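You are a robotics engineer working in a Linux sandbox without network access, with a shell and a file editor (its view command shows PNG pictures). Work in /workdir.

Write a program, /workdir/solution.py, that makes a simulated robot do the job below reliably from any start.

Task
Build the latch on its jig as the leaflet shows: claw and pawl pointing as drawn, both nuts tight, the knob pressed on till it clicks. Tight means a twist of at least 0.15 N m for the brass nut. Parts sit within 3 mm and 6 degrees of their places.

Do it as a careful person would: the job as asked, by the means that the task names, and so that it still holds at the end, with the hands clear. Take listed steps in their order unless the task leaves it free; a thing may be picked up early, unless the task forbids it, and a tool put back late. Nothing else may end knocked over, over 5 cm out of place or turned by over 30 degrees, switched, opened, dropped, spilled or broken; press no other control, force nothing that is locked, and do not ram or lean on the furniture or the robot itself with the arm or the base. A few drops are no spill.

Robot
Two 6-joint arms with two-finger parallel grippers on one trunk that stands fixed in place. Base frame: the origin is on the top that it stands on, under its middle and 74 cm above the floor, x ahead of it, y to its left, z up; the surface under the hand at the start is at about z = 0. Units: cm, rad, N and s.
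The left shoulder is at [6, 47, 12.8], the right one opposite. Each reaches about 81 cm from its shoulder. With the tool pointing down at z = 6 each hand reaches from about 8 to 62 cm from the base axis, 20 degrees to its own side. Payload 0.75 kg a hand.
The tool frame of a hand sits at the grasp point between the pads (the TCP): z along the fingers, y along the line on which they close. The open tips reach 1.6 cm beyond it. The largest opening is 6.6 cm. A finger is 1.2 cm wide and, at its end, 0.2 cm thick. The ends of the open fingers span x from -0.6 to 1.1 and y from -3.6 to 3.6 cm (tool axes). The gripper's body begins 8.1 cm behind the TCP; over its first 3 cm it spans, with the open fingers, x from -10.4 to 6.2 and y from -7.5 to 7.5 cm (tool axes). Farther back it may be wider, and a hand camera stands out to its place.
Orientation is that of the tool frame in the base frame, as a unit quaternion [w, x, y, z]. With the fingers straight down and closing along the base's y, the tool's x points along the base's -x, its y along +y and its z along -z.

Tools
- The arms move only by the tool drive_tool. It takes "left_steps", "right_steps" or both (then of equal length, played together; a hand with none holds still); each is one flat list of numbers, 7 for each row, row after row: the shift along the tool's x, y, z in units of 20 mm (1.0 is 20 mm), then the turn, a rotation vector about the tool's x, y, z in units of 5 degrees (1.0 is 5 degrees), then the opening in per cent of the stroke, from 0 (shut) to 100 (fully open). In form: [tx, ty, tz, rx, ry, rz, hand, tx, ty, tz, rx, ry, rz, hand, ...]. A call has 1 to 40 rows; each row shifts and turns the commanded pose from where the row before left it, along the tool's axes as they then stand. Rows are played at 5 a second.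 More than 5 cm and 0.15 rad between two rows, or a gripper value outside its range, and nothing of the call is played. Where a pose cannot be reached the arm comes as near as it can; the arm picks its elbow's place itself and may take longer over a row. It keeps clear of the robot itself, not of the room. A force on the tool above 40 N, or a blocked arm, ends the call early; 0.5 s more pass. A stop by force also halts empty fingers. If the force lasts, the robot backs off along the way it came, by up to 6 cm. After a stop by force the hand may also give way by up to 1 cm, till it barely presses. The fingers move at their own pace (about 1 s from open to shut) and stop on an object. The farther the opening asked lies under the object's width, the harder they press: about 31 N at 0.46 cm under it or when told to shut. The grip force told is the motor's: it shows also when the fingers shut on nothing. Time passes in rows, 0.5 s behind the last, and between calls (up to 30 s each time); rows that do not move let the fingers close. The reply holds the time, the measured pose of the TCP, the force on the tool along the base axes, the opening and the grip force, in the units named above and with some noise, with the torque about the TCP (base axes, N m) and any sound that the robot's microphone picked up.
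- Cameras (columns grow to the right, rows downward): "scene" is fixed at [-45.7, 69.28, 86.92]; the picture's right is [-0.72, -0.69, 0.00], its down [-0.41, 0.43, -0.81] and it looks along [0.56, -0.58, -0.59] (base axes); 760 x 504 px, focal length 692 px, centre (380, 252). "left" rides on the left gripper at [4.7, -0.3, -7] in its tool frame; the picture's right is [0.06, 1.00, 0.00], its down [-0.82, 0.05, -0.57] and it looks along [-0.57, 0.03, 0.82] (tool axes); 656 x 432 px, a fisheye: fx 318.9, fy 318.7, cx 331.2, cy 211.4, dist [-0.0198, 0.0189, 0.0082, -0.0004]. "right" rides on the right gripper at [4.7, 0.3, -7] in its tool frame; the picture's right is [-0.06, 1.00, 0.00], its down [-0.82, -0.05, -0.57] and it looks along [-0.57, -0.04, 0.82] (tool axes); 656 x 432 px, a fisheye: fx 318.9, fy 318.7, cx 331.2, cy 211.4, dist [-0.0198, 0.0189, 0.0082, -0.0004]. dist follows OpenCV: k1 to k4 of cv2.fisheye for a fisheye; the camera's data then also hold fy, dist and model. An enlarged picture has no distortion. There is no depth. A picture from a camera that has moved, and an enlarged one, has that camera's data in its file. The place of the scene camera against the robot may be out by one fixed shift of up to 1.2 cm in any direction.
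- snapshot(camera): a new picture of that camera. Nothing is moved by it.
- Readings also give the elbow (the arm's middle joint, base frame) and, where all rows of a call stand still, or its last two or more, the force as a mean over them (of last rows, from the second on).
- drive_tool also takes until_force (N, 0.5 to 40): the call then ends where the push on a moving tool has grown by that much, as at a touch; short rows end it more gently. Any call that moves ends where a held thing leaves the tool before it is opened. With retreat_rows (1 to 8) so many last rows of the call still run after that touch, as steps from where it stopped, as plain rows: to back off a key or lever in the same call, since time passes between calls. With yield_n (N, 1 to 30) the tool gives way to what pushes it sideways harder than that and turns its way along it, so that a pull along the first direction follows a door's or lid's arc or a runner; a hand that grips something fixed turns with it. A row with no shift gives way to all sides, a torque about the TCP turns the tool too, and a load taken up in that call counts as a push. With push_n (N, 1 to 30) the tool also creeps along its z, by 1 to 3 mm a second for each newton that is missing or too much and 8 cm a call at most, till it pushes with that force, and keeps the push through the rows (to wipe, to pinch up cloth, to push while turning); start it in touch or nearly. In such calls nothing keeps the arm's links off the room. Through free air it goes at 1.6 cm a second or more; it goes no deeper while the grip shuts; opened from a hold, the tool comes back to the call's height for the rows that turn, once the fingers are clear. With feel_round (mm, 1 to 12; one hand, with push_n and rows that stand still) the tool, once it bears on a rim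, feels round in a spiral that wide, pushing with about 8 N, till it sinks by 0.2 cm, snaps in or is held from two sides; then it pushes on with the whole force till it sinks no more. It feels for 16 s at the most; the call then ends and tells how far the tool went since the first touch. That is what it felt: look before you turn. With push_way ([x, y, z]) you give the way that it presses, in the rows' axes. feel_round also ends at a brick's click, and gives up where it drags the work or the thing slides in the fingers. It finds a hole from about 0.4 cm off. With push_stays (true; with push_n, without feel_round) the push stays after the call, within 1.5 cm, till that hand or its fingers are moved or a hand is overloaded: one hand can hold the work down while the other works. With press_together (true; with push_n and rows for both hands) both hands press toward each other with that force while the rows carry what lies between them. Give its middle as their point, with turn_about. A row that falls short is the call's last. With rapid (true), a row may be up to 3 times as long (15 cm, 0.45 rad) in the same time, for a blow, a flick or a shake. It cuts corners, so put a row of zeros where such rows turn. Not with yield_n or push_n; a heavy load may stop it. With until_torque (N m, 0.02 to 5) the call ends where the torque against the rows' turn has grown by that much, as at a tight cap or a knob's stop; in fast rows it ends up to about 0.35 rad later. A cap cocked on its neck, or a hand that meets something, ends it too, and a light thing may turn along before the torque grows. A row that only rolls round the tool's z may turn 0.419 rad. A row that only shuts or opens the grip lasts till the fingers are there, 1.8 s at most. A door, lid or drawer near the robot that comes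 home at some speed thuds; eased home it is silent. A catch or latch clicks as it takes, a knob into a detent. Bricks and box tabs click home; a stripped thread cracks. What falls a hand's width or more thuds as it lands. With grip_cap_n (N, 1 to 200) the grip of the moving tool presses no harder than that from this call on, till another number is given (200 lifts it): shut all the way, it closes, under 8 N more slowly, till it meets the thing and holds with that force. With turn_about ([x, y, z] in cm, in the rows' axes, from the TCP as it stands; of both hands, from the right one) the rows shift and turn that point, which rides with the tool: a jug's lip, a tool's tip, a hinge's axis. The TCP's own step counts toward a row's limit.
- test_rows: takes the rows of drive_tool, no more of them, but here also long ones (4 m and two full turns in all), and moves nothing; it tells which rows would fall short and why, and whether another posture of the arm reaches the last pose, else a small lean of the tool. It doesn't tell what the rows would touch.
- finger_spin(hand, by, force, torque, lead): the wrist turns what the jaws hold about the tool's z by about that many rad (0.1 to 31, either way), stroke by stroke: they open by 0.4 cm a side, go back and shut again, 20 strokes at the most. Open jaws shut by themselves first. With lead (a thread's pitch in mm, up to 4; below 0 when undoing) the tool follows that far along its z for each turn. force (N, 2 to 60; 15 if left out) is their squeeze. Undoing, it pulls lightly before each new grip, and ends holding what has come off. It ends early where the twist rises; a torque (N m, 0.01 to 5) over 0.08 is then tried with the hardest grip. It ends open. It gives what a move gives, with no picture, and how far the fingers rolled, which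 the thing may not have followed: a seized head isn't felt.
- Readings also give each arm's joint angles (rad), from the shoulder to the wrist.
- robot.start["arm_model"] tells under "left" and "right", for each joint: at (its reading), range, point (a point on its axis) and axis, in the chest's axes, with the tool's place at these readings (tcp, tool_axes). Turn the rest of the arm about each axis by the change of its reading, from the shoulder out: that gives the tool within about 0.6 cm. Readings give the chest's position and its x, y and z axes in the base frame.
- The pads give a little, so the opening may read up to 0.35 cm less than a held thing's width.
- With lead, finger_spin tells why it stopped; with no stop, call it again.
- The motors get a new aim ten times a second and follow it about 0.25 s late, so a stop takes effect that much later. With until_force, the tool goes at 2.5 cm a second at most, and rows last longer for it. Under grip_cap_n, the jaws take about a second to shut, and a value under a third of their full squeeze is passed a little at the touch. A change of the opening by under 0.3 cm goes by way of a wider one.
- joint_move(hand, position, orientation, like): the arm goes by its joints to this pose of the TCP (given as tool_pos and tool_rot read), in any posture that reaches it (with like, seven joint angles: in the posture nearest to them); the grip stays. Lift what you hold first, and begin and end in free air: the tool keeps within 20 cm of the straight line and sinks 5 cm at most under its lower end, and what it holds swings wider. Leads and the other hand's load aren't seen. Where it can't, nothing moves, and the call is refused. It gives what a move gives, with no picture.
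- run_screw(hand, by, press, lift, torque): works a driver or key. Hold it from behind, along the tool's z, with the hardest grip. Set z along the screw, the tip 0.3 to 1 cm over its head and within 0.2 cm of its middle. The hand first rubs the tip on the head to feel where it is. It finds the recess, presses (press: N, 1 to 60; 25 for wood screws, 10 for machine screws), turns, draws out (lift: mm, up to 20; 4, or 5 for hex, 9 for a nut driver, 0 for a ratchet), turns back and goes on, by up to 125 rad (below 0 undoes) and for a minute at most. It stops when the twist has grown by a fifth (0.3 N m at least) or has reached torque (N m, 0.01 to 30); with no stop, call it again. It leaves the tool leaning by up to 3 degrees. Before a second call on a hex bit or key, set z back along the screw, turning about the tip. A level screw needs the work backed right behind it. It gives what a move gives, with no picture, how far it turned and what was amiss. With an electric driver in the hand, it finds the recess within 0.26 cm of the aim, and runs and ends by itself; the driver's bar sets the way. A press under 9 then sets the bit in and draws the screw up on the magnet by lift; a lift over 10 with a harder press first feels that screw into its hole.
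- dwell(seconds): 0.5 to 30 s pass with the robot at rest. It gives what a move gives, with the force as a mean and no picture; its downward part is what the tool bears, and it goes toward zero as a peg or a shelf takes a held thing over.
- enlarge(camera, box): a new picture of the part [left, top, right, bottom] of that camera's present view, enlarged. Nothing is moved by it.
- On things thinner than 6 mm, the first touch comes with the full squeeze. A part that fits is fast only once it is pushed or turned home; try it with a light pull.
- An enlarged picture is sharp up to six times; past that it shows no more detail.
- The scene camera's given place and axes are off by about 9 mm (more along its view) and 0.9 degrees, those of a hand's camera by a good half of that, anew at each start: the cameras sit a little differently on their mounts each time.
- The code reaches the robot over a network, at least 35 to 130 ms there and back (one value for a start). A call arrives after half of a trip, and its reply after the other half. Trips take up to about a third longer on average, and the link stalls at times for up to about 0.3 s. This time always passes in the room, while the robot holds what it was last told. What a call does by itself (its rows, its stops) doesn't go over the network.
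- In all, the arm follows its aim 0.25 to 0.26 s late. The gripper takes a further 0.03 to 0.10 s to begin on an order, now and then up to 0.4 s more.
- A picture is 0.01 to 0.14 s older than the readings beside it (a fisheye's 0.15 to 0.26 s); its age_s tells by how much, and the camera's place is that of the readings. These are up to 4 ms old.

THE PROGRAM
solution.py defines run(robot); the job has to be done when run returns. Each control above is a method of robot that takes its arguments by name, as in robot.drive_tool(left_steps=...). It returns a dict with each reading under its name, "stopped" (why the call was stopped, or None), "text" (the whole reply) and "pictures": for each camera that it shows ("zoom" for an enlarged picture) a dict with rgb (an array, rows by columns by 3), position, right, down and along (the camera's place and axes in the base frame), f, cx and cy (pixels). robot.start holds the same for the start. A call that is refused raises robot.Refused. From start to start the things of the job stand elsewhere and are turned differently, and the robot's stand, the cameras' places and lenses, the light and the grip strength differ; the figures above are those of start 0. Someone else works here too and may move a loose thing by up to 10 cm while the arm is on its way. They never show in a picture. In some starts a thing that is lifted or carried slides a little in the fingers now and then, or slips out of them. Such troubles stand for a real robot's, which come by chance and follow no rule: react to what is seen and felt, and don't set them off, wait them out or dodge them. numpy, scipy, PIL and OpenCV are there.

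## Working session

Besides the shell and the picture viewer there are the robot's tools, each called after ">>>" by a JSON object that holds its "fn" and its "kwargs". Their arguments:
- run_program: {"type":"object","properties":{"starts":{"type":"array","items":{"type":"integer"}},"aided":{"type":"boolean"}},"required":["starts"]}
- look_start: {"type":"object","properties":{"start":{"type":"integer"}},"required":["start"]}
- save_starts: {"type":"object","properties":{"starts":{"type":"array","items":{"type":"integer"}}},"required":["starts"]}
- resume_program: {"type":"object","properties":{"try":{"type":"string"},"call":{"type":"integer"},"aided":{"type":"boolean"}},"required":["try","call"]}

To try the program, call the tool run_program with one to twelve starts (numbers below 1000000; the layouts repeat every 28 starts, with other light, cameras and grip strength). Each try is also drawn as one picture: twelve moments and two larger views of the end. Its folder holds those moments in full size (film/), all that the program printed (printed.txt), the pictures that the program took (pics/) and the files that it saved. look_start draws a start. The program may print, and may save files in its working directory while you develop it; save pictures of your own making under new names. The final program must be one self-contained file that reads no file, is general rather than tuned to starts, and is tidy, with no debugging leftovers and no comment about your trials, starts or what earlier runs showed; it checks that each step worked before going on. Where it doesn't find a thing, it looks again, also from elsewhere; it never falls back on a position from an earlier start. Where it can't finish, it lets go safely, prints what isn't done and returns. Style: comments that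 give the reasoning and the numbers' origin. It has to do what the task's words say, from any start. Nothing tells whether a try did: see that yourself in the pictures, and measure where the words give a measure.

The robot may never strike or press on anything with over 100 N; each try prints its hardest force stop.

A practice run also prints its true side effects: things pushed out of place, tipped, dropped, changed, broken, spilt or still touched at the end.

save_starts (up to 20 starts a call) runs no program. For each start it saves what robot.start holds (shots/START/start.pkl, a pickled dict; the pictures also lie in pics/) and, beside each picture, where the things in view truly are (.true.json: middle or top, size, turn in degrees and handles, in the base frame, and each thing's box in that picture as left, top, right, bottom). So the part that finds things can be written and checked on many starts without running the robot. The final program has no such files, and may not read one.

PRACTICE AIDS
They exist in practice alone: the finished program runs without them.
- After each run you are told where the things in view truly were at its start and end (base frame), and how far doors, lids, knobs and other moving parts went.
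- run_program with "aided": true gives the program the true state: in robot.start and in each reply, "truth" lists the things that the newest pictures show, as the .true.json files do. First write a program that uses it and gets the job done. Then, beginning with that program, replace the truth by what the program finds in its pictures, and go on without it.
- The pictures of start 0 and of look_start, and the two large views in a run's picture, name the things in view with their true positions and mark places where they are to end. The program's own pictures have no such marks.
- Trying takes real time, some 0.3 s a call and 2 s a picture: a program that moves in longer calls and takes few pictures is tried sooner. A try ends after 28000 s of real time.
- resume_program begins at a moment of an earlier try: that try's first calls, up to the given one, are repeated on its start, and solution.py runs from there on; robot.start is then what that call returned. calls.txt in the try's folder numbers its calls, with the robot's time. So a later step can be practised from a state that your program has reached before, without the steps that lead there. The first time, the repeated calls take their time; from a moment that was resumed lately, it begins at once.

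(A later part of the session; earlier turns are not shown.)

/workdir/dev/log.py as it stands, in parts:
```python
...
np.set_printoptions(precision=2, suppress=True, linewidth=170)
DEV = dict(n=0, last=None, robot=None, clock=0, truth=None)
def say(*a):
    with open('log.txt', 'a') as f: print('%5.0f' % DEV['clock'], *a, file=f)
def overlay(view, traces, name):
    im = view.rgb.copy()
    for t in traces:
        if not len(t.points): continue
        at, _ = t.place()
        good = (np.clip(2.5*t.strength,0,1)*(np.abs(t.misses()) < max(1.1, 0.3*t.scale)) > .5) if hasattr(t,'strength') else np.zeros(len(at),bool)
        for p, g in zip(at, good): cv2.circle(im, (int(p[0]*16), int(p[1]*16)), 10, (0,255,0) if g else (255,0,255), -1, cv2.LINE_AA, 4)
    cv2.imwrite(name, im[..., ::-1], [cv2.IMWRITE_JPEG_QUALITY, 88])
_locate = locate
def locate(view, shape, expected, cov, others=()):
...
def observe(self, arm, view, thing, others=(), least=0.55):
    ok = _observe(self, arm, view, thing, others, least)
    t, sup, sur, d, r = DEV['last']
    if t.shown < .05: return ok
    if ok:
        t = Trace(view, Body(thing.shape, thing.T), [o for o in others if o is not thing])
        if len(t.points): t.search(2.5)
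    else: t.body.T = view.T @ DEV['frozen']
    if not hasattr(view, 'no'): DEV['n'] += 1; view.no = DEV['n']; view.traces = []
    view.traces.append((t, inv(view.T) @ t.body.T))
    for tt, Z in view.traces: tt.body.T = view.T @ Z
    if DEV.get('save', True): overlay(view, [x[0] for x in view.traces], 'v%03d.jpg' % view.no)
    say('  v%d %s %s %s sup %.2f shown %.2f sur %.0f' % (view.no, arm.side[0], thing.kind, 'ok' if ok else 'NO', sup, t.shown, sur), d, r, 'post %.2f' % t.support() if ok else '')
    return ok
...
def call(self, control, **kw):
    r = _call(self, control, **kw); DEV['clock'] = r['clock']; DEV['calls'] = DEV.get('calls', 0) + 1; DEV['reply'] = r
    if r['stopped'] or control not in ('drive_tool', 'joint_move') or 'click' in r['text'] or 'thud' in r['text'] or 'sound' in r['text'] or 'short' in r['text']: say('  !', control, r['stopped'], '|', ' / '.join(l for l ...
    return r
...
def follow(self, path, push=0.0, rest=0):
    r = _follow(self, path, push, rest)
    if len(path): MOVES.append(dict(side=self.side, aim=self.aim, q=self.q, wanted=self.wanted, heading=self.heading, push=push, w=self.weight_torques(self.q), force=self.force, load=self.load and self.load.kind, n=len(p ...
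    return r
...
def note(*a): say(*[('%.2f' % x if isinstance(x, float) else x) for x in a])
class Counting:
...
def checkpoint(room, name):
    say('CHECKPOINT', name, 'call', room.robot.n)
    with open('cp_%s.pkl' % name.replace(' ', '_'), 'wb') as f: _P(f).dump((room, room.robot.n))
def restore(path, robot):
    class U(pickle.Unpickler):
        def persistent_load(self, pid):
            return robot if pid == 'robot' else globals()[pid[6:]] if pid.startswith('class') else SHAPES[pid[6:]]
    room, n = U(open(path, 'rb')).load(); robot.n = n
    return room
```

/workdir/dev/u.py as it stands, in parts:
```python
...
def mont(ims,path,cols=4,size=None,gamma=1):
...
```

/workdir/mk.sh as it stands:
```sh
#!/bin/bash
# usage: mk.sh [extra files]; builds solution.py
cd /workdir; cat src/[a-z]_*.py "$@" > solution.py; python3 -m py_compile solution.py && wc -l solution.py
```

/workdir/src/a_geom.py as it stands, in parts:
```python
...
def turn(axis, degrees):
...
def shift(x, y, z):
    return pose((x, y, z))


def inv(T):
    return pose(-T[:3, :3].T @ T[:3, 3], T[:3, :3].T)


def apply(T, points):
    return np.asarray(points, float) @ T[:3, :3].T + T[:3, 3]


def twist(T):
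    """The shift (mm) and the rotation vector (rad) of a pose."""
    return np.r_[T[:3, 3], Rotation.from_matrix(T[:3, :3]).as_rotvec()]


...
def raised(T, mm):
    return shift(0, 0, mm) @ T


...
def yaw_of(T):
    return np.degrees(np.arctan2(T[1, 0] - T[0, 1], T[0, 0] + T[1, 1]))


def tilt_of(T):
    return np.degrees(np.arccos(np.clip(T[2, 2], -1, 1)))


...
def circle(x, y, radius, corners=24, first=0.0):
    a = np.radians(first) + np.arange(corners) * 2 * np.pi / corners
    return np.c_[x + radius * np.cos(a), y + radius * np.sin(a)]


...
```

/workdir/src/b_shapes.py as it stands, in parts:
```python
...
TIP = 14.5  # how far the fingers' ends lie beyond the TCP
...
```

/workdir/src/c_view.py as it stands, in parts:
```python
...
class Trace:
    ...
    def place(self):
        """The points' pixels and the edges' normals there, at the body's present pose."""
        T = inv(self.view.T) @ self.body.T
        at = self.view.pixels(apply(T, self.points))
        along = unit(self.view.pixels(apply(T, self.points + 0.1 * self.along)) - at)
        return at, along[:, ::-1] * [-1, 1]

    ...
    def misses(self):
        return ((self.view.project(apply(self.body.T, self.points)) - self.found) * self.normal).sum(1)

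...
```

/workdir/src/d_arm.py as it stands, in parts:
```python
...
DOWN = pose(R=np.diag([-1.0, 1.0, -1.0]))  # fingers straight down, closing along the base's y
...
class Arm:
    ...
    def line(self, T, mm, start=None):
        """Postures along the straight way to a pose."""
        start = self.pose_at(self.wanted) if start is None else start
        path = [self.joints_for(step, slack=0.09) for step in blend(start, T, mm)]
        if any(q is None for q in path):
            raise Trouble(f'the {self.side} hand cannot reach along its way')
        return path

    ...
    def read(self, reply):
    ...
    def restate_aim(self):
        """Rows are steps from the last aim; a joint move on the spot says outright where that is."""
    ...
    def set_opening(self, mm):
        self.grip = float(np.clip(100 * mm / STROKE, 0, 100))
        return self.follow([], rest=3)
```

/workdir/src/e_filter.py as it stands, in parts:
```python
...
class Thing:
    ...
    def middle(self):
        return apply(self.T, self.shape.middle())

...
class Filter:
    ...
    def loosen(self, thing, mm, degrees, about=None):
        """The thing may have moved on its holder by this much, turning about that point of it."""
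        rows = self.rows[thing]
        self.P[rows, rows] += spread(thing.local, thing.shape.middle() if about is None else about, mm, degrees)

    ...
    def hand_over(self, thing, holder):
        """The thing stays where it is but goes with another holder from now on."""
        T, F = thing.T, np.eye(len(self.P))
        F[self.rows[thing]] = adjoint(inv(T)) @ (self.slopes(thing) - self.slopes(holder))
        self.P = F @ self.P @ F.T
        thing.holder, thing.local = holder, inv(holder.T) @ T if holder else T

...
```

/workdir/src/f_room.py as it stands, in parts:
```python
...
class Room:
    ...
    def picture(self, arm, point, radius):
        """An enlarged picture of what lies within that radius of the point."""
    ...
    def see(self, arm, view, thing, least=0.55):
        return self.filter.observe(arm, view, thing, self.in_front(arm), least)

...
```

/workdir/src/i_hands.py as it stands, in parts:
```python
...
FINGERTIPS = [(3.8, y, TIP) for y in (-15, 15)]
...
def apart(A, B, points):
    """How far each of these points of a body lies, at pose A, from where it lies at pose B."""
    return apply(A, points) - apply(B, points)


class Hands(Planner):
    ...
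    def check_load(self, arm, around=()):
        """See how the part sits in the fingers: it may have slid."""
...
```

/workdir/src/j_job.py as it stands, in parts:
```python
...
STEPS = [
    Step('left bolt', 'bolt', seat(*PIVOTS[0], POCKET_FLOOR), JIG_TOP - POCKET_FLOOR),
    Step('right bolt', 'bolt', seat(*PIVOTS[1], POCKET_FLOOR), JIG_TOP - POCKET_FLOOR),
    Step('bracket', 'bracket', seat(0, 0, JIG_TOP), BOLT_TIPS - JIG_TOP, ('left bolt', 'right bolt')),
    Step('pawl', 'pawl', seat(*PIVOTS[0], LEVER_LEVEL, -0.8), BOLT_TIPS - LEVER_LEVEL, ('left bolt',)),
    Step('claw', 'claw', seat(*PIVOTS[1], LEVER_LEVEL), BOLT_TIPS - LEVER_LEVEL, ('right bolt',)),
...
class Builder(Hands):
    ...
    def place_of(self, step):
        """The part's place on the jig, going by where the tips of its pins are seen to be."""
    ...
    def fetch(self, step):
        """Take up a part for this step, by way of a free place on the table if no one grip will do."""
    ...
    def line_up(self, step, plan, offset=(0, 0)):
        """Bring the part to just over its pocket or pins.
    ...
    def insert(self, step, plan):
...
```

```bash
cd /workdir; cat dev/exp7.py dev/exp8.py; tail -30 runs/016_start12/log.txt; ls runs/016_start12 | head -50; tail -5 runs/016_start12/calls.txt
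```

```text
def run(robot):
    room = Room(robot); L, a = room.arms
    room.park(a); room.park(L)
    T = shift(300, -120, 110) @ turn('z', 20) @ DOWN
    room.travel(a, a.joints_for(T))
    a.follow(a.line(raised(T, -30), 5), rest=2); T = raised(T, -30)
    def rows(steps):
        # steps in base frame mm
        R = a.frames(a.aim)[6][:3, :3]
        out = []
        for s in steps: out += [*(R.T @ np.array(s, float)) / 20, 0, 0, 0, a.grip]
        a.call('drive_tool', right_steps=[float(x) for x in out])
    q0 = a.q; T0 = a.told
    def show(tag, d=(0, 0, 0)): say(tag, a.told[:3, 3] - T0[:3, 3] - d, (a.q - q0) * 1000, a.force)
    Z = (0, 0, 0)
    for i in range(3): rows([Z] * 3); show('rest')
    for i in range(6): rows([(0, 0, 20), (0, 0, -16), (0, 0, -4), Z, Z]); show('fast')
    for i in range(6): rows([(0, 0, 12)] * 2 + [Z] + [(0, 0, -8)] * 2 + [(0, 0, -2)] * 4 + [Z, Z]); show('medium')
    for i in range(6): rows([(0, 0, 12)] * 2 + [Z] + [(0, 0, -8)] * 2 + [(0, 0, -.8)] * 10 + [Z, Z]); show('slow')
    for i in range(12): rows([(0, 0, -1), Z]); show('step', (0, 0, -i - 1))
    for i in range(8): rows([(0, 0, -1)] * 3 + [Z]); show('step3', (0, 0, -15 - 3 * i))
def run(robot):
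    room = Room(robot); L, R = room.arms
    room.park(R); room.park(L)
    rng = np.random.default_rng(int(robot.start['left_tool_pos'][0] * 100)); out = []
    while len(out) < 330:
        a = room.arms[len(out) % 2]; s = 1 if a is L else -1
        mode = rng.random()
        if mode < .6:
            r, az = rng.uniform(110, 270), np.radians(rng.uniform(-110, 45)) * s
            p = a.shoulder[:2] + r * np.array([np.cos(az), np.sin(az)])
        elif mode < .85:
            r, az = rng.uniform(70, 200), np.radians(rng.uniform(-60, 110)) * s
            p = r * np.array([np.cos(az), np.sin(az)])
        else: p = rng.uniform((100, -300), (450, 300))
        T = shift(*p, rng.uniform(16, 120) if mode < .85 else rng.uniform(16, 300)) @ turn('z', rng.uniform(0, 360)) @ turn('y', rng.uniform(-30, 40)) @ DOWN
        q = a.joints_for(T)
        if q is None: continue
        g = room.gap(a, q, room.obstacles(a), 0, 66)
        if g < -12: continue
        path = [a.aim] + a.between(a.aim, q, 100, .5); rows = []
        for u, v in itertools.pairwise(path):
            st = twist(inv(a.frames(u)[6]) @ a.frames(v)[6]); rows += [*st[:3] / 20, *np.degrees(st[3:]) / 5, 100]
        try: r = robot.test_rows(**{a.side + '_steps': [float(x) for x in rows]})
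        except robot.Refused as e: r = dict(text='REFUSED ' + str(e))
        out.append((a.side, q, T, g, len(path) - 1, r['text']))
    pickle.dump(out, open('tests.pkl', 'wb'))
  538 creep 1.50 [-1.15 -0.53 -0.02]
  538 miss [1.23 1.29]
  539   v76 r jig ok sup 0.96 shown 0.21 sur 0 [ 0.03 -0.03  0.15] [-0.04  0.07 -0.01] post 0.96
  539   v76 r bolt ok sup 0.74 shown 0.36 sur 0 [0.05 0.01 0.6 ] [ 0.03  0.04 -0.02] post 0.73
  539   v76 r strap ok sup 0.96 shown 0.89 sur 0 [-0.18 -0.03  0.21] [0.09 0.16 0.06] post 0.95
  539 load strap 18.00 [-0.05 -0.18 -0.15] [ 0.14  0.11 -0.06]
  542 creep 9 [1.02 1.18 2.84]
  543 creep 7 [ 0.1  -0.21  0.83]
  543   v77 r jig ok sup 0.96 shown 0.19 sur 0 [ 0.07 -0.06 -0.03] [-0.03  0.06  0.03] post 0.97
  543   v77 r bolt ok sup 0.65 shown 0.32 sur 0 [ 0.05  0.   -0.11] [ 0.01  0.06 -0.  ] post 0.63
  543   v77 r strap ok sup 0.95 shown 0.88 sur 1 [ 0.4  -0.14 -0.13] [ 0.06  0.04 -0.07] post 0.95
  543 load strap 18.00 [-0.14  0.36  0.07] [0.03 0.06 0.07]
  546 creep 5 [-0.24 -0.69 -0.92]
  546 miss [0.7  0.76]
  547 creep 3.50 [-0.24 -0.69  0.38]
  547 miss [0.7  0.76]
  548 creep 2.50 [ 0.39 -0.47 -0.03]
  548 miss [0.66 0.57]
  550 down 8.80 [0.5  0.02 1.16] [1.  0.5 1.8]
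  552 down 4.40 [-0.01 -0.48  2.06] [0.8 1.1 1.8]
  553 down 0.00 [-0.2   0.41  0.45] [0.3 0.3 2.4]
  554   v78 r jig ok sup 0.96 shown 0.15 sur 0 [-0.06  0.07 -0.04] [-0.01  0.08 -0.03] post 0.97
  554   v78 r strap ok sup 0.96 shown 0.73 sur 0 [0.02 0.33 0.12] [-0.02 -0.19  0.04] post 0.94
  554 load strap 18.00 [ 0.27  0.04 -0.03] [-0.19 -0.04 -0.04]
  554 heights [2.17 2.44]
  554 before release [ 0.48 -0.82  2.3   0.26 -0.23  0.37]
  560   v79 r jig ok sup 0.97 shown 0.22 sur 1 [ 0.09 -0.13  0.19] [-0.07  0.04  0.03] post 0.95
  560   v79 r strap ok sup 0.88 shown 0.86 sur 0 [-0.55 -0.26  0.19] [ 0.27 -0.3   0.02] post 0.88
  560 FITTED strap True [ 0.53 -0.84  0.19  0.32  0.24  0.25]
  560 CHECKPOINT strap call 333
calls.txt
cp_bearings.pkl
cp_bracket.pkl
cp_claw.pkl
cp_left_bolt.pkl
cp_pawl.pkl
cp_right_bolt.pkl
cp_strap.pkl
film
film.png
log.txt
moves.pkl
pics
printed.txt
solution.py
v001.jpg
v002.jpg
v003.jpg
v004.jpg
v005.jpg
v006.jpg
v007.jpg
v008.jpg
v009.jpg
v010.jpg
v011.jpg
v012.jpg
v013.jpg
v014.jpg
v015.jpg
v016.jpg
v017.jpg
v018.jpg
v019.jpg
v020.jpg
v021.jpg
v022.jpg
v023.jpg
v024.jpg
v025.jpg
v026.jpg
v027.jpg
v028.jpg
v029.jpg
v030.jpg
v031.jpg
v032.jpg
v033.jpg
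v034.jpg
v035.jpg
329 554.5 s drive_tool
330 554.8 s enlarge
331 557.9 s drive_tool
332 560.1 s drive_tool
333 560.5 s enlarge
```

```bash
cd /workdir; python3 - <<'E'
s=open('dev/log.py').read()
a=s.index('def overlay'); b=s.index('_locate = locate')
s=s[:a]+'''def overlay(view, name):
    im = view.rgb.copy()
    for at, good in view.marks:
        for p, g in zip(at, good): cv2.circle(im, (int(p[0]*16), int(p[1]*16)), 10, (0,255,0) if g else (255,0,255), -1, cv2.LINE_AA, 4)
    cv2.imwrite(name, im[..., ::-1], [cv2.IMWRITE_JPEG_QUALITY, 85])
def marks(t):
    at, _ = t.place()
    return at, (np.clip(2.5*t.strength,0,1)*(np.abs(t.misses()) < max(1.1, 0.3*t.scale)) > .5) if hasattr(t,'strength') else np.zeros(len(at),bool)
'''+s[b:]
a=s.index("    if not hasattr(view, 'no')"); b=s.index("    say('  v%d")
s=s[:a]+'''    if not hasattr(view, 'no'): DEV['n'] += 1; view.no = DEV['n']; view.marks = []
    if len(t.points): view.marks.append(marks(t))
    if DEV.get('save', True): overlay(view, 'v%03d.jpg' % view.no)
'''+s[b:]
s=s.replace("""    say('CHECKPOINT', name, 'call', room.robot.n)
""","""    import resource
    say('CHECKPOINT', name, 'call', room.robot.n, 'wall %.0f cpu %.0f rss %d MB' % (time.time() - T0, time.process_time(), resource.getrusage(0).ru_maxrss / 1024))
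""").replace("DEV = dict(n=0","T0 = time.time()\nDEV = dict(n=0")
open('dev/log.py','w').write(s)
E
cat > dev/exp9.py <<'E'
def truth_of(b, arm, name):
    r = b.robot.enlarge(camera='scene', box=[200, 100, 600, 400])
    for t in r.get('truth', []):
        if name in str(t.get('name')): say('TRUTH', t)
def run(robot):
    import traceback
    b = restore('/workdir/runs/016_start12/cp_strap.pkl', Counting(robot))
    try:
        step = STEPS[6]
        plan = b.fetch(step)
        arm, thing = plan.arm, plan.arm.load
        checkpoint(b, 'held')
        tool, entry = b.line_up(step, plan)
        checkpoint(b, 'lined')
        for h in (0, -1, -2):
            arm.follow(arm.line(raised(tool, entry + h), 1), rest=2)
            note('down', h, apart(arm.T, raised(tool, entry + h), FINGERTIPS).mean(0), arm.force)
        b.check_load(arm, [b.jig])
        note('nut at', twist(inv(b.jig.T @ b.place_of(step)) @ thing.T) * [1, 1, 1, 57.3, 57.3, 57.3])
        checkpoint(b, 'touch')
        for by in (6.3, 12.6):
            before = arm.T; q = arm.q
            r = arm.call('finger_spin', hand=arm.side, by=by, force=15, torque=0.05, lead=1.25)
            say(r['text']); say({k: v for k, v in r.items() if k not in ('text', 'pictures', 'truth')}.keys())
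            note('moved', twist(inv(before) @ arm.T), arm.q - q)
            view = b.picture(arm, thing.middle(), 40); cv2.imwrite('spin%d.png' % by, view.rgb[..., ::-1])
    except Exception as e:
        say(traceback.format_exc()); print(repr(e))
E
./mk.sh dev/log.py dev/exp9.py
```

```text
1773 solution.py
```

>>> {"fn": "resume_program", "kwargs": {"try": "016_start12", "call": 333, "aided": true}}

```text
start 12: the program ran to its end; ended at 698 s after 53 calls; force stops 0; side effects: none; picture: runs/017_start12/film.png
truly, at the start (base frame, cm): latch bracket middle [30.4, 14.6, 1.1], turned -170.0 degrees; pivot bolt middle [24.2, -35.0, 1.8], turned -175.0 degrees; pivot bolt middle [21.9, -20.5, 1.8], turned 95.0 degrees; forked claw middle [12.3, -30.0, 0.4], turned 16.0 degrees; latch pawl middle [25.2, -53.5, 1.0], turned 161.0 degrees; cover strap middle [31.9, -28.5, 1.4], turned -115.0 degrees; brass nut middle [36.3, 4.7, 0.8], turned 56.0 degrees; brass nut middle [12.8, -13.4, 0.8], turned -171.0 degrees; release knob middle [18.5, -26.5, 1.3], turned -65.0 degrees; strap rest middle [31.9, -28.5, 0.6], turned -115.0 degrees; leaflet middle [57.4, -16.5, 13.3], turned -91.0 degrees
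truly, at the end (base frame, cm): latch bracket middle [33.5, -11.9, 4.1], turned -90.0 degrees; pivot bolt middle [32.6, -8.9, 4.0], turned 150.0 degrees; pivot bolt middle [33.3, -15.7, 4.0], turned -90.0 degrees; forked claw middle [31.6, -15.5, 3.7], turned -91.0 degrees; latch pawl middle [33.9, -9.9, 4.3], turned -90.0 degrees; cover strap middle [33.0, -12.4, 4.3], turned 97.0 degrees; brass nut middle [36.3, 4.7, 0.8], turned 56.0 degrees; brass nut middle [32.6, -8.9, 5.9], turned -142.0 degrees; release knob middle [18.5, -26.5, 1.3], turned -65.0 degrees; strap rest middle [31.9, -28.5, 0.6], turned -115.0 degrees; bracket rest middle [21.8, 9.9, 0.6], turned -89.0 degrees; leaflet middle [57.4, -16.5, 13.3], turned -91.0 degrees
```

```bash
cd /workdir; cat runs/017_start12/log.txt | cut -c1-400; cat runs/017_start12/calls.txt | tail -5
```

```text
    0 PLAN left nut right 0.55 0.00 0.09
  569   v1 r nut ok sup 0.86 shown 1.00 sur 4 [-0.11 -1.26  2.86] [-0.04 -0.02  0.  ] post 0.73
  569 refound 0.45
  571 creep 28 [-0.57 -1.04 -0.05]
  572 creep 20 [-0.53 -1.07  0.75]
  572   v2 r nut ok sup 0.91 shown 1.00 sur 4 [-0.13 -0.88  2.32] [ 0.   -0.06  0.01] post 0.78
  574 creep 13 [ 0.81 -0.44  0.74]
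  575 creep 8 [-0.12  0.17  0.34]
  576 creep 4 [ 0.08 -0.05  0.54]
  579 grip nut 19.00 20.10 [-0.45  0.02  0.88 -0.   -0.   -0.  ]
  582   v3 r nut ok sup 0.96 shown 0.84 sur 4 [-0.11  0.64  1.54] [ 0.08 -0.25  0.26] post 0.95
  582 load nut 19.00 [-0.83  0.09 -1.17] [ 0.28 -0.1  -0.56]
  582 CHECKPOINT held call 360 wall 430 cpu 5 rss 187 MB
  585   v4 r jig ok sup 0.88 shown 0.17 sur 2 [-0.43 -0.49 -0.58] [-0.08  0.07 -0.05] post 0.88
  585   v4 r nut ok sup 0.91 shown 0.87 sur 1 [-0.26  0.28  0.22] [ 0.03 -0.03  0.02] post 0.91
  585 load nut 19.00 [-0.29  0.3  -0.03] [ 0.02 -0.04 -0.01]
  587 creep 9 [ 0.28 -2.98 -3.22]
  588 creep 7 [-0.77 -0.77 -2.02]
  588   v5 r jig ok sup 0.87 shown 0.17 sur 1 [ 0.09  0.21 -0.24] [ 0.08 -0.04 -0.07] post 0.88
  588   v5 r nut ok sup 0.93 shown 0.86 sur 0 [ 0.18 -0.23  0.12] [ 0.12  0.07 -0.14] post 0.93
  588 load nut 19.00 [ 0.11 -0.22  0.02] [-0.1  -0.1   0.15]
  590 creep 5 [ 0.04 -0.   -0.  ]
  590 miss [0.03]
  591 creep 3.50 [0.47 0.51 1.39]
  591 miss [0.7]
  592 creep 2.50 [0.74 1.48 1.54]
  592 miss [1.7]
  593 creep 1.50 [1.   1.01 0.97]
  593 miss [1.45]
  594   v6 r jig ok sup 0.88 shown 0.19 sur 0 [ 0.07 -0.02 -0.06] [ 0.   -0.04  0.04] post 0.88
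  594   v6 r bolt NO sup 0.70 shown 0.07 sur 0 [-0.    0.04  0.04] [-0.02 -0.    0.01] 
  594   v6 r nut ok sup 0.96 shown 0.84 sur 0 [ 0.   -0.1   0.09] [0.03 0.24 0.03] post 0.93
  594 load nut 19.00 [ 0.05 -0.03 -0.  ] [-0.24  0.04 -0.03]
  596 creep 9 [0.23 1.95 1.1 ]
  597 creep 7 [0.03 1.01 0.92]
  597   v7 r jig ok sup 0.87 shown 0.18 sur 2 [-0.14 -0.1  -0.39] [ 0.   -0.01  0.  ] post 0.86
  597   v7 r nut ok sup 0.93 shown 0.85 sur 0 [0.09 0.07 0.18] [-0.15 -0.01  0.05] post 0.91
  597 load nut 19.00 [-0.13 -0.07 -0.08] [ 0.05  0.14 -0.05]
  599 creep 5 [-1.26 -0.14 -0.23]
  599 miss [1.3]
  600 creep 3.50 [-0.88  1.44 -0.41]
  600 miss [1.72]
  601 creep 2.50 [-0.84  1.09  0.  ]
  601 miss [1.38]
  602 creep 1.50 [ 0.03 -0.02  0.6 ]
  602 miss [0.03]
  602 CHECKPOINT lined call 378 wall 459 cpu 9 rss 198 MB
  603 down 0 [0.11 0.36 0.41] [1.  0.7 2.7]
  604 down -1 [ 0.21  0.16 -0.09] [-0.8  0.8  1.6]
  606 down -2 [-0.14 -1.05 -1.68] [ 0.9  1.4 -0.4]
  606   v8 r jig ok sup 0.86 shown 0.16 sur 0 [ 0.01 -0.12 -0.18] [-0.01 -0.02  0.03] post 0.86
  606   v8 r nut ok sup 0.92 shown 0.83 sur 1 [-0.23 -0.12  0.04] [ 0.35 -0.34 -0.01] post 0.92
  606 load nut 19.00 [0.13 0.18 0.05] [ 0.23 -0.42  0.01]
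  606 nut at [ 1.13 -0.43  9.63  0.3   0.24 74.92]
  606 CHECKPOINT touch call 382 wall 470 cpu 9 rss 198 MB
  676   ! finger_spin None | fingers rolled: 5.219 / strokes: 5
  676 clock: 675.9
left_tool_pos: [34.85, 47.01, 19.7]
left_tool_rot: [0.081, -0.001, 0.997, 0.003]
left_wrist_force: [0.7, -0.2, -0.2]
left_mean force: [-0.12, -0.08, 0.16]
left_torque: [-0.01, 0.02, 0.01]
left_opening: 6.6
left_gripper_force: 0.1
left_joint angles: [0.002, -0.332, 0.0, 2.026, -0.005, 1.286, 0.003]
left_elbow: [1.92, 46.72, 42.9]
right_tool_pos: [32.36, -8.7, 5.76]
right_tool_rot: [-0.007, 0.738, 0.675, 0.008]
right_wrist_force: [2.7, 3.9, -0.2]
right_mean force: [2.6, 3.58, 0.0]
right_torque: [-0.11, 0.08, -0.01]
right_opening: 6.58
right_gripper_force: 0.0
right_joint angles: [0.963, 0.45, 0.0, 1.515, 0.012, 1.157, 2.618]
right_elbow: [16.66, -31.95, 37.21]
chest position: [0.01, -0.0, 12.82]
chest axes: [[1.0, 0.0, 0.0], [0.0, 1.0, 0.0], [0.0, 0.0, 1.0]]
fingers rolled: 5.219
strokes: 5
  676 dict_keys(['stopped', 'clock', 'left_tool_pos', 'left_tool_rot', 'left_wrist_force', 'left_mean force', 'left_torque', 'left_opening', 'left_gripper_force', 'left_joint angles', 'left_elbow', 'right_tool_pos', 'right_tool_rot', 'right_wrist_force', 'right_mean force', 'right_torque', 'right_opening', 'right_gripper_force', 'right_joint angles', 'right_elbow', 'chest position', 'chest axes', 
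  676 moved [ 0.2  -0.4  17.31 -0.    0.02  2.97] [-0.01  0.02  0.03  0.01 -0.05  2.96]
  697   ! finger_spin the twist at the wrist rose to the torque asked for | fingers rolled: 0.209 / strokes: 2 / stopped: the twist at the wrist rose to the torque asked for
  697 clock: 697.4
left_tool_pos: [34.85, 47.01, 19.7]
left_tool_rot: [0.081, -0.001, 0.997, 0.003]
left_wrist_force: [-0.2, -0.7, -0.8]
left_mean force: [0.14, 0.08, -0.11]
left_torque: [0.03, 0.0, 0.0]
left_opening: 6.6
left_gripper_force: 0.1
left_joint angles: [0.002, -0.332, 0.0, 2.026, -0.005, 1.286, 0.003]
left_elbow: [1.92, 46.72, 42.9]
right_tool_pos: [32.26, -8.55, 5.73]
right_tool_rot: [-0.009, 0.46, 0.888, 0.015]
right_wrist_force: [-1.6, -2.4, -1.2]
right_mean force: [-1.37, -2.21, -0.78]
right_torque: [0.15, -0.05, -0.06]
right_opening: 3.29
right_gripper_force: 0.0
right_joint angles: [0.962, 0.449, 0.0, 1.518, 0.024, 1.148, 1.906]
right_elbow: [16.56, -31.74, 37.34]
chest position: [0.01, -0.0, 12.82]
chest axes: [[1.0, 0.0, 0.0], [0.0, 1.0, 0.0], [0.0, 0.0, 1.0]]
fingers rolled: 0.209
strokes: 2
stopped: the twist at the wrist rose to the torque asked for
  697 dict_keys(['stopped', 'clock', 'left_tool_pos', 'left_tool_rot', 'left_wrist_force', 'left_mean force', 'left_torque', 'left_opening', 'left_gripper_force', 'left_joint angles', 'left_elbow', 'right_tool_pos', 'right_tool_rot', 'right_wrist_force', 'right_mean force', 'right_torque', 'right_opening', 'right_gripper_force', 'right_joint angles', 'right_elbow', 'chest position', 'chest axes', 
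  697 moved [ 1.42 -1.15  0.35  0.    0.01 -0.7 ] [-0.   -0.    0.01  0.01 -0.01 -0.71]
382 605.6 s enlarge
383 675.9 s finger_spin
384 675.9 s enlarge
385 697.4 s finger_spin
386 697.5 s enlarge
```

View /workdir/runs/017_start12/film.png

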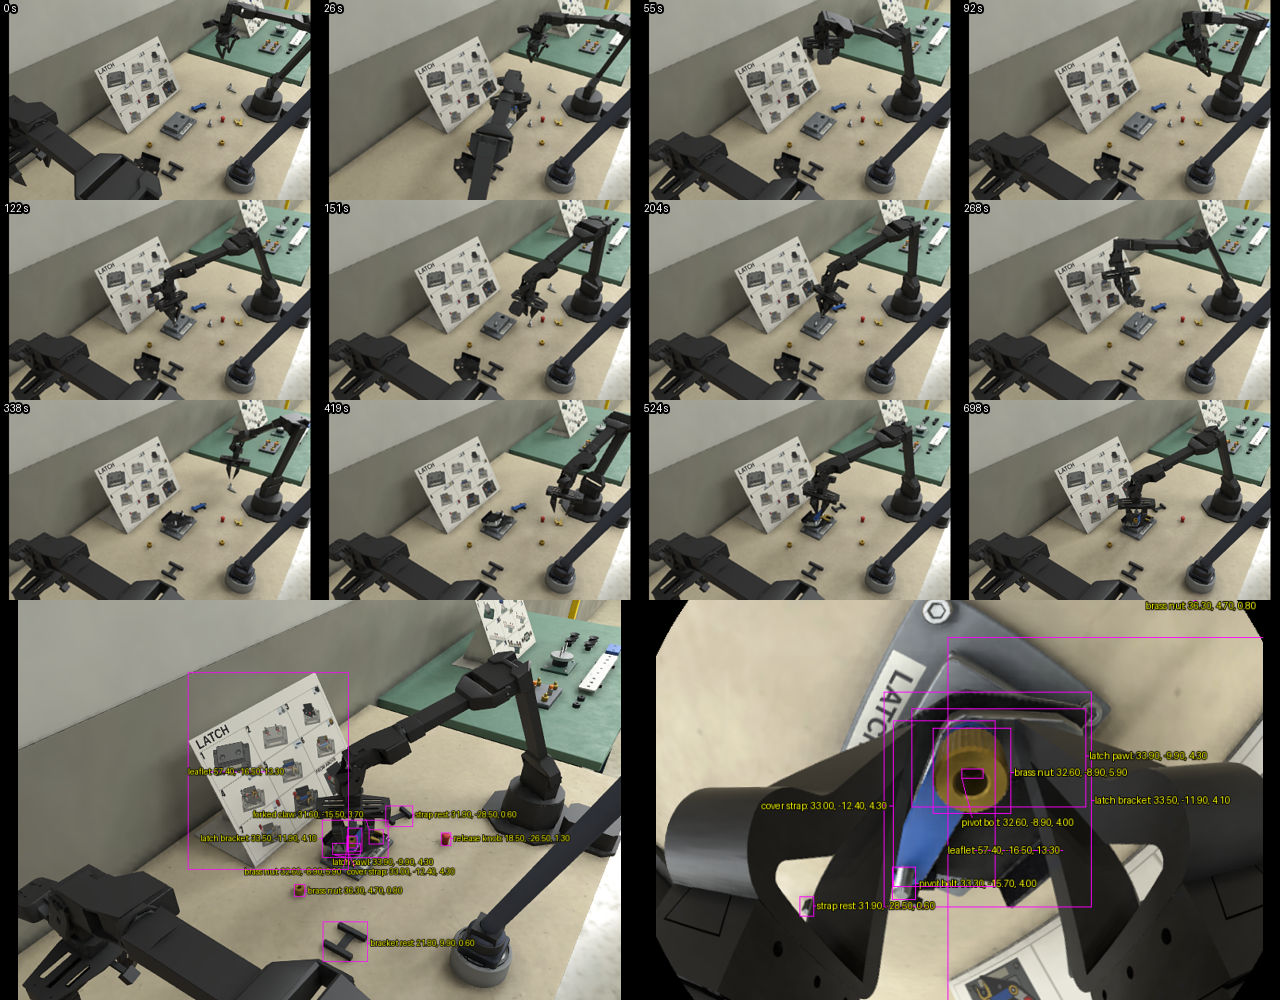

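```bash
cd /workdir; cat dev/u.py; python3 - <<'E'
import sys,cv2; sys.path.insert(0,'dev'); from u import mont
d='runs/017_start12/'
ims=[cv2.resize(cv2.imread(d+n)[...,::-1],(480,480)) for n in ('v002.jpg','v003.jpg','v007.jpg','v008.jpg','spin6.png','spin12.png')]
mont(ims,'view/a.png',3,gamma=.8)
E
ls runs/017_start12/pics | tail; cat runs/017_start12/pics/*386*true* 2>/dev/null | head -60
```

```text
import pickle,cv2,numpy as np
def mont(ims,path,cols=4,size=None,gamma=1):
    if size: ims=[cv2.resize(i,(size,int(size*i.shape[0]/i.shape[1])),interpolation=cv2.INTER_AREA) for i in ims]
    H=max(i.shape[0] for i in ims);W=max(i.shape[1] for i in ims)
    ims=[np.pad(i,((0,H-i.shape[0]),(0,W-i.shape[1]),(0,0))) for i in ims]
    while len(ims)%cols: ims.append(ims[0]*0)
    m=np.vstack([np.hstack(ims[i:i+cols]) for i in range(0,len(ims),cols)])
    if gamma!=1: m=(255*(m/255.)**gamma).astype(np.uint8)
    cv2.imwrite(path,m[...,::-1])
415_zoom.json
415_zoom.png
418_zoom.json
418_zoom.png
426_zoom.json
426_zoom.png
429_zoom.json
429_zoom.png
431_zoom.json
431_zoom.png
```

View /workdir/view/a.png

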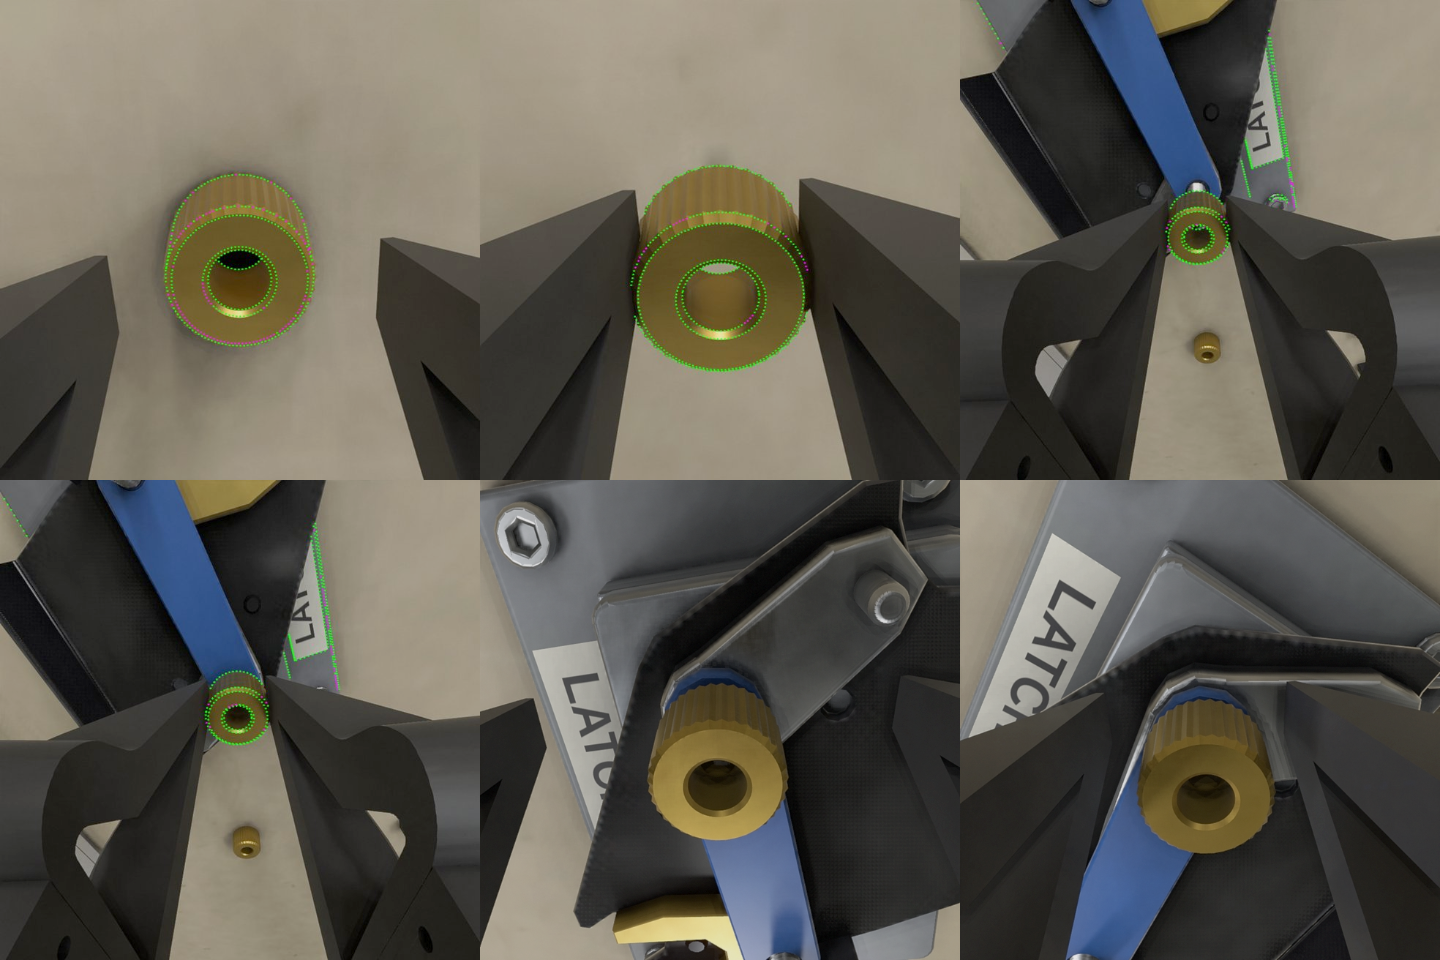

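```bash
cd /workdir; cat > dev/exp9.py <<'E'
def roll(arm, to, step=0.4, rest=1, **kw):
    n = max(1, math.ceil(abs(to - arm.wanted[5]) / step)); d = (to - arm.wanted[5]) / n
    if not arm.aim_known: arm.restate_aim()
    rows = [0, 0, 0, 0, 0, math.degrees(d) / 5, arm.grip] * n + [0, 0, 0, 0, 0, 0, arm.grip] * rest
    e = np.eye(6)[5] * d * n
    arm.wanted, arm.aim = arm.wanted + e, arm.aim + e
    r = arm.call('drive_tool', **{arm.side + '_steps': [float(x) for x in rows]}, **kw)
    note('roll', to, 'q6 %.3f aim %.3f' % (arm.q[5], arm.aim[5]), 'torque', r[arm.side + '_torque'], 'F', arm.force, 'open', arm.opening, 'gf', r[arm.side + '_gripper_force'], r['stopped'])
    return r
def run(robot):
    import traceback
    b = restore('/workdir/runs/016_start12/cp_strap.pkl', Counting(robot))
    try:
        step = STEPS[6]
        plan = b.fetch(step)
        arm, thing = plan.arm, plan.arm.load
        tool, entry = b.line_up(step, plan)
        def where(tag):
            b.filter.loosen(thing, (.3, .3, 1.5), (1, 1, .01))
            view = b.picture(arm, thing.middle(), 60); b.see(arm, view, b.jig); b.see(arm, view, thing)
            P = inv(b.jig.T @ b.place_of(step))
            note(tag, 'nut', (P @ thing.T)[:3, 3], 'tilt', tilt_of(thing.T), 'tip', apply(P @ arm.T, (0, 0, TIP)), 'tilt', tilt_of(arm.T @ DOWN), 'wall %.0f' % (time.time() - T0))
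            r = b.robot.enlarge(camera=arm.side, box=[250, 100, 400, 250])
            for t in r.get('truth', []):
                if t['name'] == 'brass nut' and t['centre'][2] > 3: say('TRUTH', t['centre'], t['yaw'], t['tilt'])
        for h in (-2, -4, -6, -8, -10):
            arm.follow(arm.line(raised(tool, entry + h), 1), rest=2)
            note('down', h, apart(arm.T, raised(tool, entry + h), FINGERTIPS).mean(0), arm.force)
        where('down')
        for k in range(8):
            r = roll(arm, 2.85, until_torque=0.2)
            stopped = r['stopped']
            if stopped:
                for i in range(4): roll(arm, min(arm.wanted[5] + .05, 3), step=.02, rest=3)
            arm.set_opening(28)
            if arm.load: arm.load = None; b.filter.hand_over(thing, b.jig)
            where('stroke %d' % k)
            if stopped: break
            roll(arm, -2.85)
            z = (inv(b.jig.T @ b.place_of(step)) @ thing.T)[2, 3]
            T = b.jig.T @ b.place_of(step) @ shift(0, 0, max(z, 0) + 7.5 + TIP)
            T = T @ turn('z', yaw_of(inv(T) @ arm.T @ inv(DOWN))) @ DOWN
            arm.follow(arm.line(T, 2), rest=1)
            note('centre', apart(arm.T, T, FINGERTIPS).mean(0))
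            arm.set_opening(0)
    except Exception as e:
        say(traceback.format_exc()); print(repr(e))
E
./mk.sh dev/log.py dev/exp9.py
```

```text
1792 solution.py
```

>>> {"fn": "resume_program", "kwargs": {"try": "016_start12", "call": 333, "aided": true}}

```text
start 12: the program ran to its end; ended at 707 s after 110 calls; force stops 0; side effects: none; picture: runs/018_start12/film.png
truly, at the start (base frame, cm): latch bracket middle [30.4, 14.6, 1.1], turned -170.0 degrees; pivot bolt middle [24.2, -35.0, 1.8], turned -175.0 degrees; pivot bolt middle [21.9, -20.5, 1.8], turned 95.0 degrees; forked claw middle [12.3, -30.0, 0.4], turned 16.0 degrees; latch pawl middle [25.2, -53.5, 1.0], turned 161.0 degrees; cover strap middle [31.9, -28.5, 1.4], turned -115.0 degrees; brass nut middle [36.3, 4.7, 0.8], turned 56.0 degrees; brass nut middle [12.8, -13.4, 0.8], turned -171.0 degrees; release knob middle [18.5, -26.5, 1.3], turned -65.0 degrees; strap rest middle [31.9, -28.5, 0.6], turned -115.0 degrees; leaflet middle [57.4, -16.5, 13.3], turned -91.0 degrees
truly, at the end (base frame, cm): latch bracket middle [33.5, -11.9, 4.1], turned -91.0 degrees; pivot bolt middle [32.6, -8.9, 4.0], turned 145.0 degrees; pivot bolt middle [33.3, -15.7, 4.0], turned -90.0 degrees; forked claw middle [31.5, -15.5, 3.7], turned -92.0 degrees; latch pawl middle [33.9, -9.9, 4.3], turned -92.0 degrees; cover strap middle [32.9, -12.3, 4.3], turned 95.0 degrees; brass nut middle [36.3, 4.7, 0.8], turned 56.0 degrees; brass nut middle [32.6, -8.9, 5.3], turned 127.0 degrees; release knob middle [18.5, -26.5, 1.3], turned -65.0 degrees; strap rest middle [31.9, -28.5, 0.6], turned -115.0 degrees; bracket rest middle [21.8, 9.9, 0.6], turned -89.0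 degrees; leaflet middle [57.4, -16.5, 13.3], turned -91.0 degrees
```

```bash
cd /workdir; sed -n '/down -2/,$p' runs/018_start12/log.txt | cut -c1-300
```

```text
  603 down -2 [0.01 0.35 0.07] [0.1 0.4 1.5]
  605 down -4 [ 0.31  0.1  -0.31] [1.6 0.9 5.6]
  606 down -6 [0.43 0.12 1.57] [ 0.8  1.2 10.5]
  608 down -8 [0.56 0.23 3.56] [-0.7 -0.6 12.5]
  610 down -10 [0.59 0.39 5.42] [-0.5 -0.4 14.7]
  610   v8 r jig ok sup 0.86 shown 0.16 sur 1 [-0.12 -0.06  0.1 ] [-0.01 -0.01  0.09] post 0.82
  610   v8 r nut ok sup 0.95 shown 0.79 sur 3 [-0.58  0.    0.05] [-0.6  -0.06 -0.04] post 0.93
  610 down nut [-0.32  0.09  8.56] tilt 0.69 tip [-0.88  0.53 15.14] tilt 1.03 wall 88
  610 TRUTH [32.6, -8.8, 6.0] 165.0 1
  613 roll 2.85 q6 2.838 aim 2.846 torque [-0.23, 0.04, 0.04] F [ 0.3 -0.3  9.5] open 18.80 gf 33.00 None
  615   v9 r jig ok sup 0.92 shown 0.38 sur 0 [0.19 0.2  0.11] [-0.02  0.   -0.04] post 0.84
  615   v9 r nut ok sup 0.92 shown 0.97 sur 3 [-0.52  0.28  1.74] [-0.4   0.45 -0.09] post 0.90
  615 stroke 0 nut [-2.59  0.62  9.05] tilt 1.77 tip [-1.72  0.58 14.19] tilt 1.15 wall 99
  615 TRUTH [32.6, -8.9, 5.9] -17.0 0
  620 roll -2.85 q6 -2.849 aim -2.854 torque [-0.12, 0.12, -0.05] F [1.2 1.9 1.2] open 27.90 gf 0.00 None
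  622 centre [-0.3   0.87 -2.17]
  627 roll 2.85 q6 2.840 aim 2.846 torque [-0.04, 0.04, -0.01] F [ 1.8  0.6 -0.2] open 19.20 gf 33.20 None
  628   v10 r jig ok sup 0.92 shown 0.38 sur 0 [-0.01 -0.    0.01] [-0.07  0.03  0.05] post 0.90
  628   v10 r nut ok sup 0.91 shown 0.97 sur 0 [-0.14 -0.21 -0.71] [-0.18  0.24 -0.01] post 0.93
  628 stroke 1 nut [-2.49  0.52  8.66] tilt 1.54 tip [-0.58  0.08 15.42] tilt 0.14 wall 135
  628 TRUTH [32.6, -8.9, 5.8] 28.0 0
  632 roll -2.85 q6 -2.849 aim -2.854 torque [0.04, 0.04, 0.0] F [-1.1 -3.6 -1. ] open 28.00 gf 0.00 None
  633 centre [0.65 2.34 0.84]
  638 roll 2.85 q6 2.842 aim 2.846 torque [-0.15, 0.16, 0.04] F [0.2 1.8 0.6] open 18.80 gf 33.60 None
  640   v11 r jig ok sup 0.85 shown 0.39 sur 0 [-0.03  0.1   0.06] [-0.06  0.04  0.03] post 0.79
  640   v11 r nut ok sup 0.93 shown 0.96 sur 1 [-0.15 -0.38 -1.74] [-0.75  0.51 -0.03] post 0.95
  640 stroke 2 nut [-2.03  0.35  7.28] tilt 0.34 tip [-1.35  0.46 16.14] tilt 0.19 wall 165
  640 TRUTH [32.6, -8.9, 5.7] 69.0 0
  644 roll -2.85 q6 -2.849 aim -2.854 torque [0.15, -0.04, -0.04] F [-2.2 -3.1 -0.8] open 27.90 gf 0.00 None
  645 centre [-0.16  1.41 -1.44]
  650 roll 2.85 q6 2.842 aim 2.846 torque [0.07, -0.04, 0.03] F [-1.5 -2.1  0.1] open 19.90 gf 32.90 None
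  652   v12 r jig ok sup 0.90 shown 0.39 sur 0 [0.04 0.09 0.07] [-0.07  0.03 -0.04] post 0.79
  652   v12 r nut ok sup 0.93 shown 0.96 sur 1 [-0.06 -0.18 -1.68] [ 0.03  0.16 -0.01] post 0.92
  652 stroke 3 nut [-2.    0.31  5.95] tilt 0.47 tip [-0.48 -0.13 11.75] tilt 0.12 wall 192
  652 TRUTH [32.6, -8.9, 5.6] 105.0 0
  656 roll -2.85 q6 -2.851 aim -2.854 torque [-0.06, 0.01, 0.01] F [-0.4  1.4  0.8] open 28.00 gf 0.10 None
  657 centre [-0.39  0.47 -3.52]
  662 roll 2.85 q6 2.835 aim 2.842 torque [0.13, -0.16, 0.02] F [-1.6 -3.4 -0.2] open 20.40 gf 33.00 None
  664   v13 r jig ok sup 0.91 shown 0.41 sur 0 [ 0.03 -0.03 -0.05] [-0.03  0.01 -0.03] post 0.91
  664   v13 r nut ok sup 0.94 shown 0.97 sur 1 [-0.05 -0.24 -1.55] [-0.06 -0.13 -0.08] post 0.92
  664 stroke 4 nut [-1.94  0.32  4.81] tilt 0.34 tip [ 1.13 -1.12  9.2 ] tilt 0.59 wall 216
  664 TRUTH [32.6, -8.9, 5.5] 140.0 0
  668 roll -2.85 q6 -2.853 aim -2.858 torque [0.07, -0.1, 0.02] F [-0.6  0.   0. ] open 28.60 gf 0.10 None
  669 centre [-0.15 -0.25 -3.46]
  674 roll 2.85 q6 2.833 aim 2.840 torque [0.2, -0.1, -0.01] F [-2.1 -3.7 -0.4] open 19.80 gf 33.00 None
  675   v14 r jig ok sup 0.88 shown 0.38 sur 0 [0.06 0.06 0.1 ] [-0.03  0.02 -0.03] post 0.84
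  675   v14 r nut ok sup 0.94 shown 0.96 sur 1 [-0.01 -0.21 -1.5 ] [-0.16  0.18  0.  ] post 0.92
  675 stroke 5 nut [-1.85  0.32  3.65] tilt 0.38 tip [0.16 0.01 8.06] tilt 0.23 wall 240
  675 TRUTH [32.6, -8.9, 5.4] 173.0 0
  680 roll -2.85 q6 -2.852 aim -2.860 torque [0.06, -0.08, 0.02] F [-1.8 -2.6 -0.2] open 27.80 gf 0.10 None
  681 centre [-0.82 -1.02 -3.21]
  686 roll 2.85 q6 2.842 aim 2.840 torque [0.04, 0.05, 0.02] F [0.9 0.5 1.5] open 18.90 gf 32.90 None
  687   v15 r jig ok sup 0.81 shown 0.39 sur 1 [-0.1   0.12  0.09] [-0.04  0.08  0.05] post 0.81
  687   v15 r nut ok sup 0.91 shown 0.97 sur 2 [-0.2   0.28 -0.81] [ 0.91 -0.2   0.04] post 0.89
  687 stroke 6 nut [-2.16  0.18  2.74] tilt 1.03 tip [ 0.65 -0.13  6.97] tilt 0.44 wall 262
  687 TRUTH [32.6, -8.9, 5.3] -152.0 0
  692 roll -2.85 q6 -2.853 aim -2.860 torque [0.09, -0.09, 0.01] F [-2.  -4.1 -1. ] open 27.80 gf 0.10 None
  693 centre [-1.18 -0.56 -3.79]
  696   ! drive_tool stopped in row 6 (right hand): the torque grew by the amount asked; the commanded pose is now the measured one | right joints allow a turn about the tool's z of: [4.363, -1.571] / stopped in row 6 (right hand): the torque grew by the amount asked; the commanded pose is now the m
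  696 roll 2.85 q6 -1.329 aim -1.336 torque [0.06, -0.17, -0.31] F [-1.7 -2.2  0.1] open 19.00 gf 32.60 stopped in row 6 (right hand): the torque grew by the amount asked; the commanded pose is now the measured one
  699 roll -1.28 q6 -1.296 aim -1.286 torque [-0.15, 0.15, 0.1] F [4.4 3.9 1.5] open 18.90 gf 33.30 None
  700 roll -1.23 q6 -1.257 aim -1.236 torque [-0.11, 0.14, 0.17] F [3.6 4.2 2.1] open 18.90 gf 33.20 None
  702 roll -1.18 q6 -1.216 aim -1.186 torque [-0.09, 0.14, 0.28] F [3.5 3.8 3. ] open 18.90 gf 32.70 None
  704 roll -1.13 q6 -1.179 aim -1.136 torque [-0.12, 0.17, 0.39] F [4.  3.8 1.6] open 19.40 gf 33.30 None
  705   v16 r jig NO sup 0.88 shown 0.12 sur 1 [ 0.05  0.09 -0.43] [-0.02 -0.04 -0.01] 
  705   v16 r nut ok sup 0.93 shown 0.97 sur 12 [ 0.34 -2.75 -0.77] [-0.71 -0.17 -0.08] post 0.80
  705 stroke 7 nut [-0.99  0.09  0.89] tilt 0.37 tip [-0.36 -0.63  6.67] tilt 0.13 wall 297
  705 TRUTH [32.6, -8.9, 5.3] 127.0 0
```

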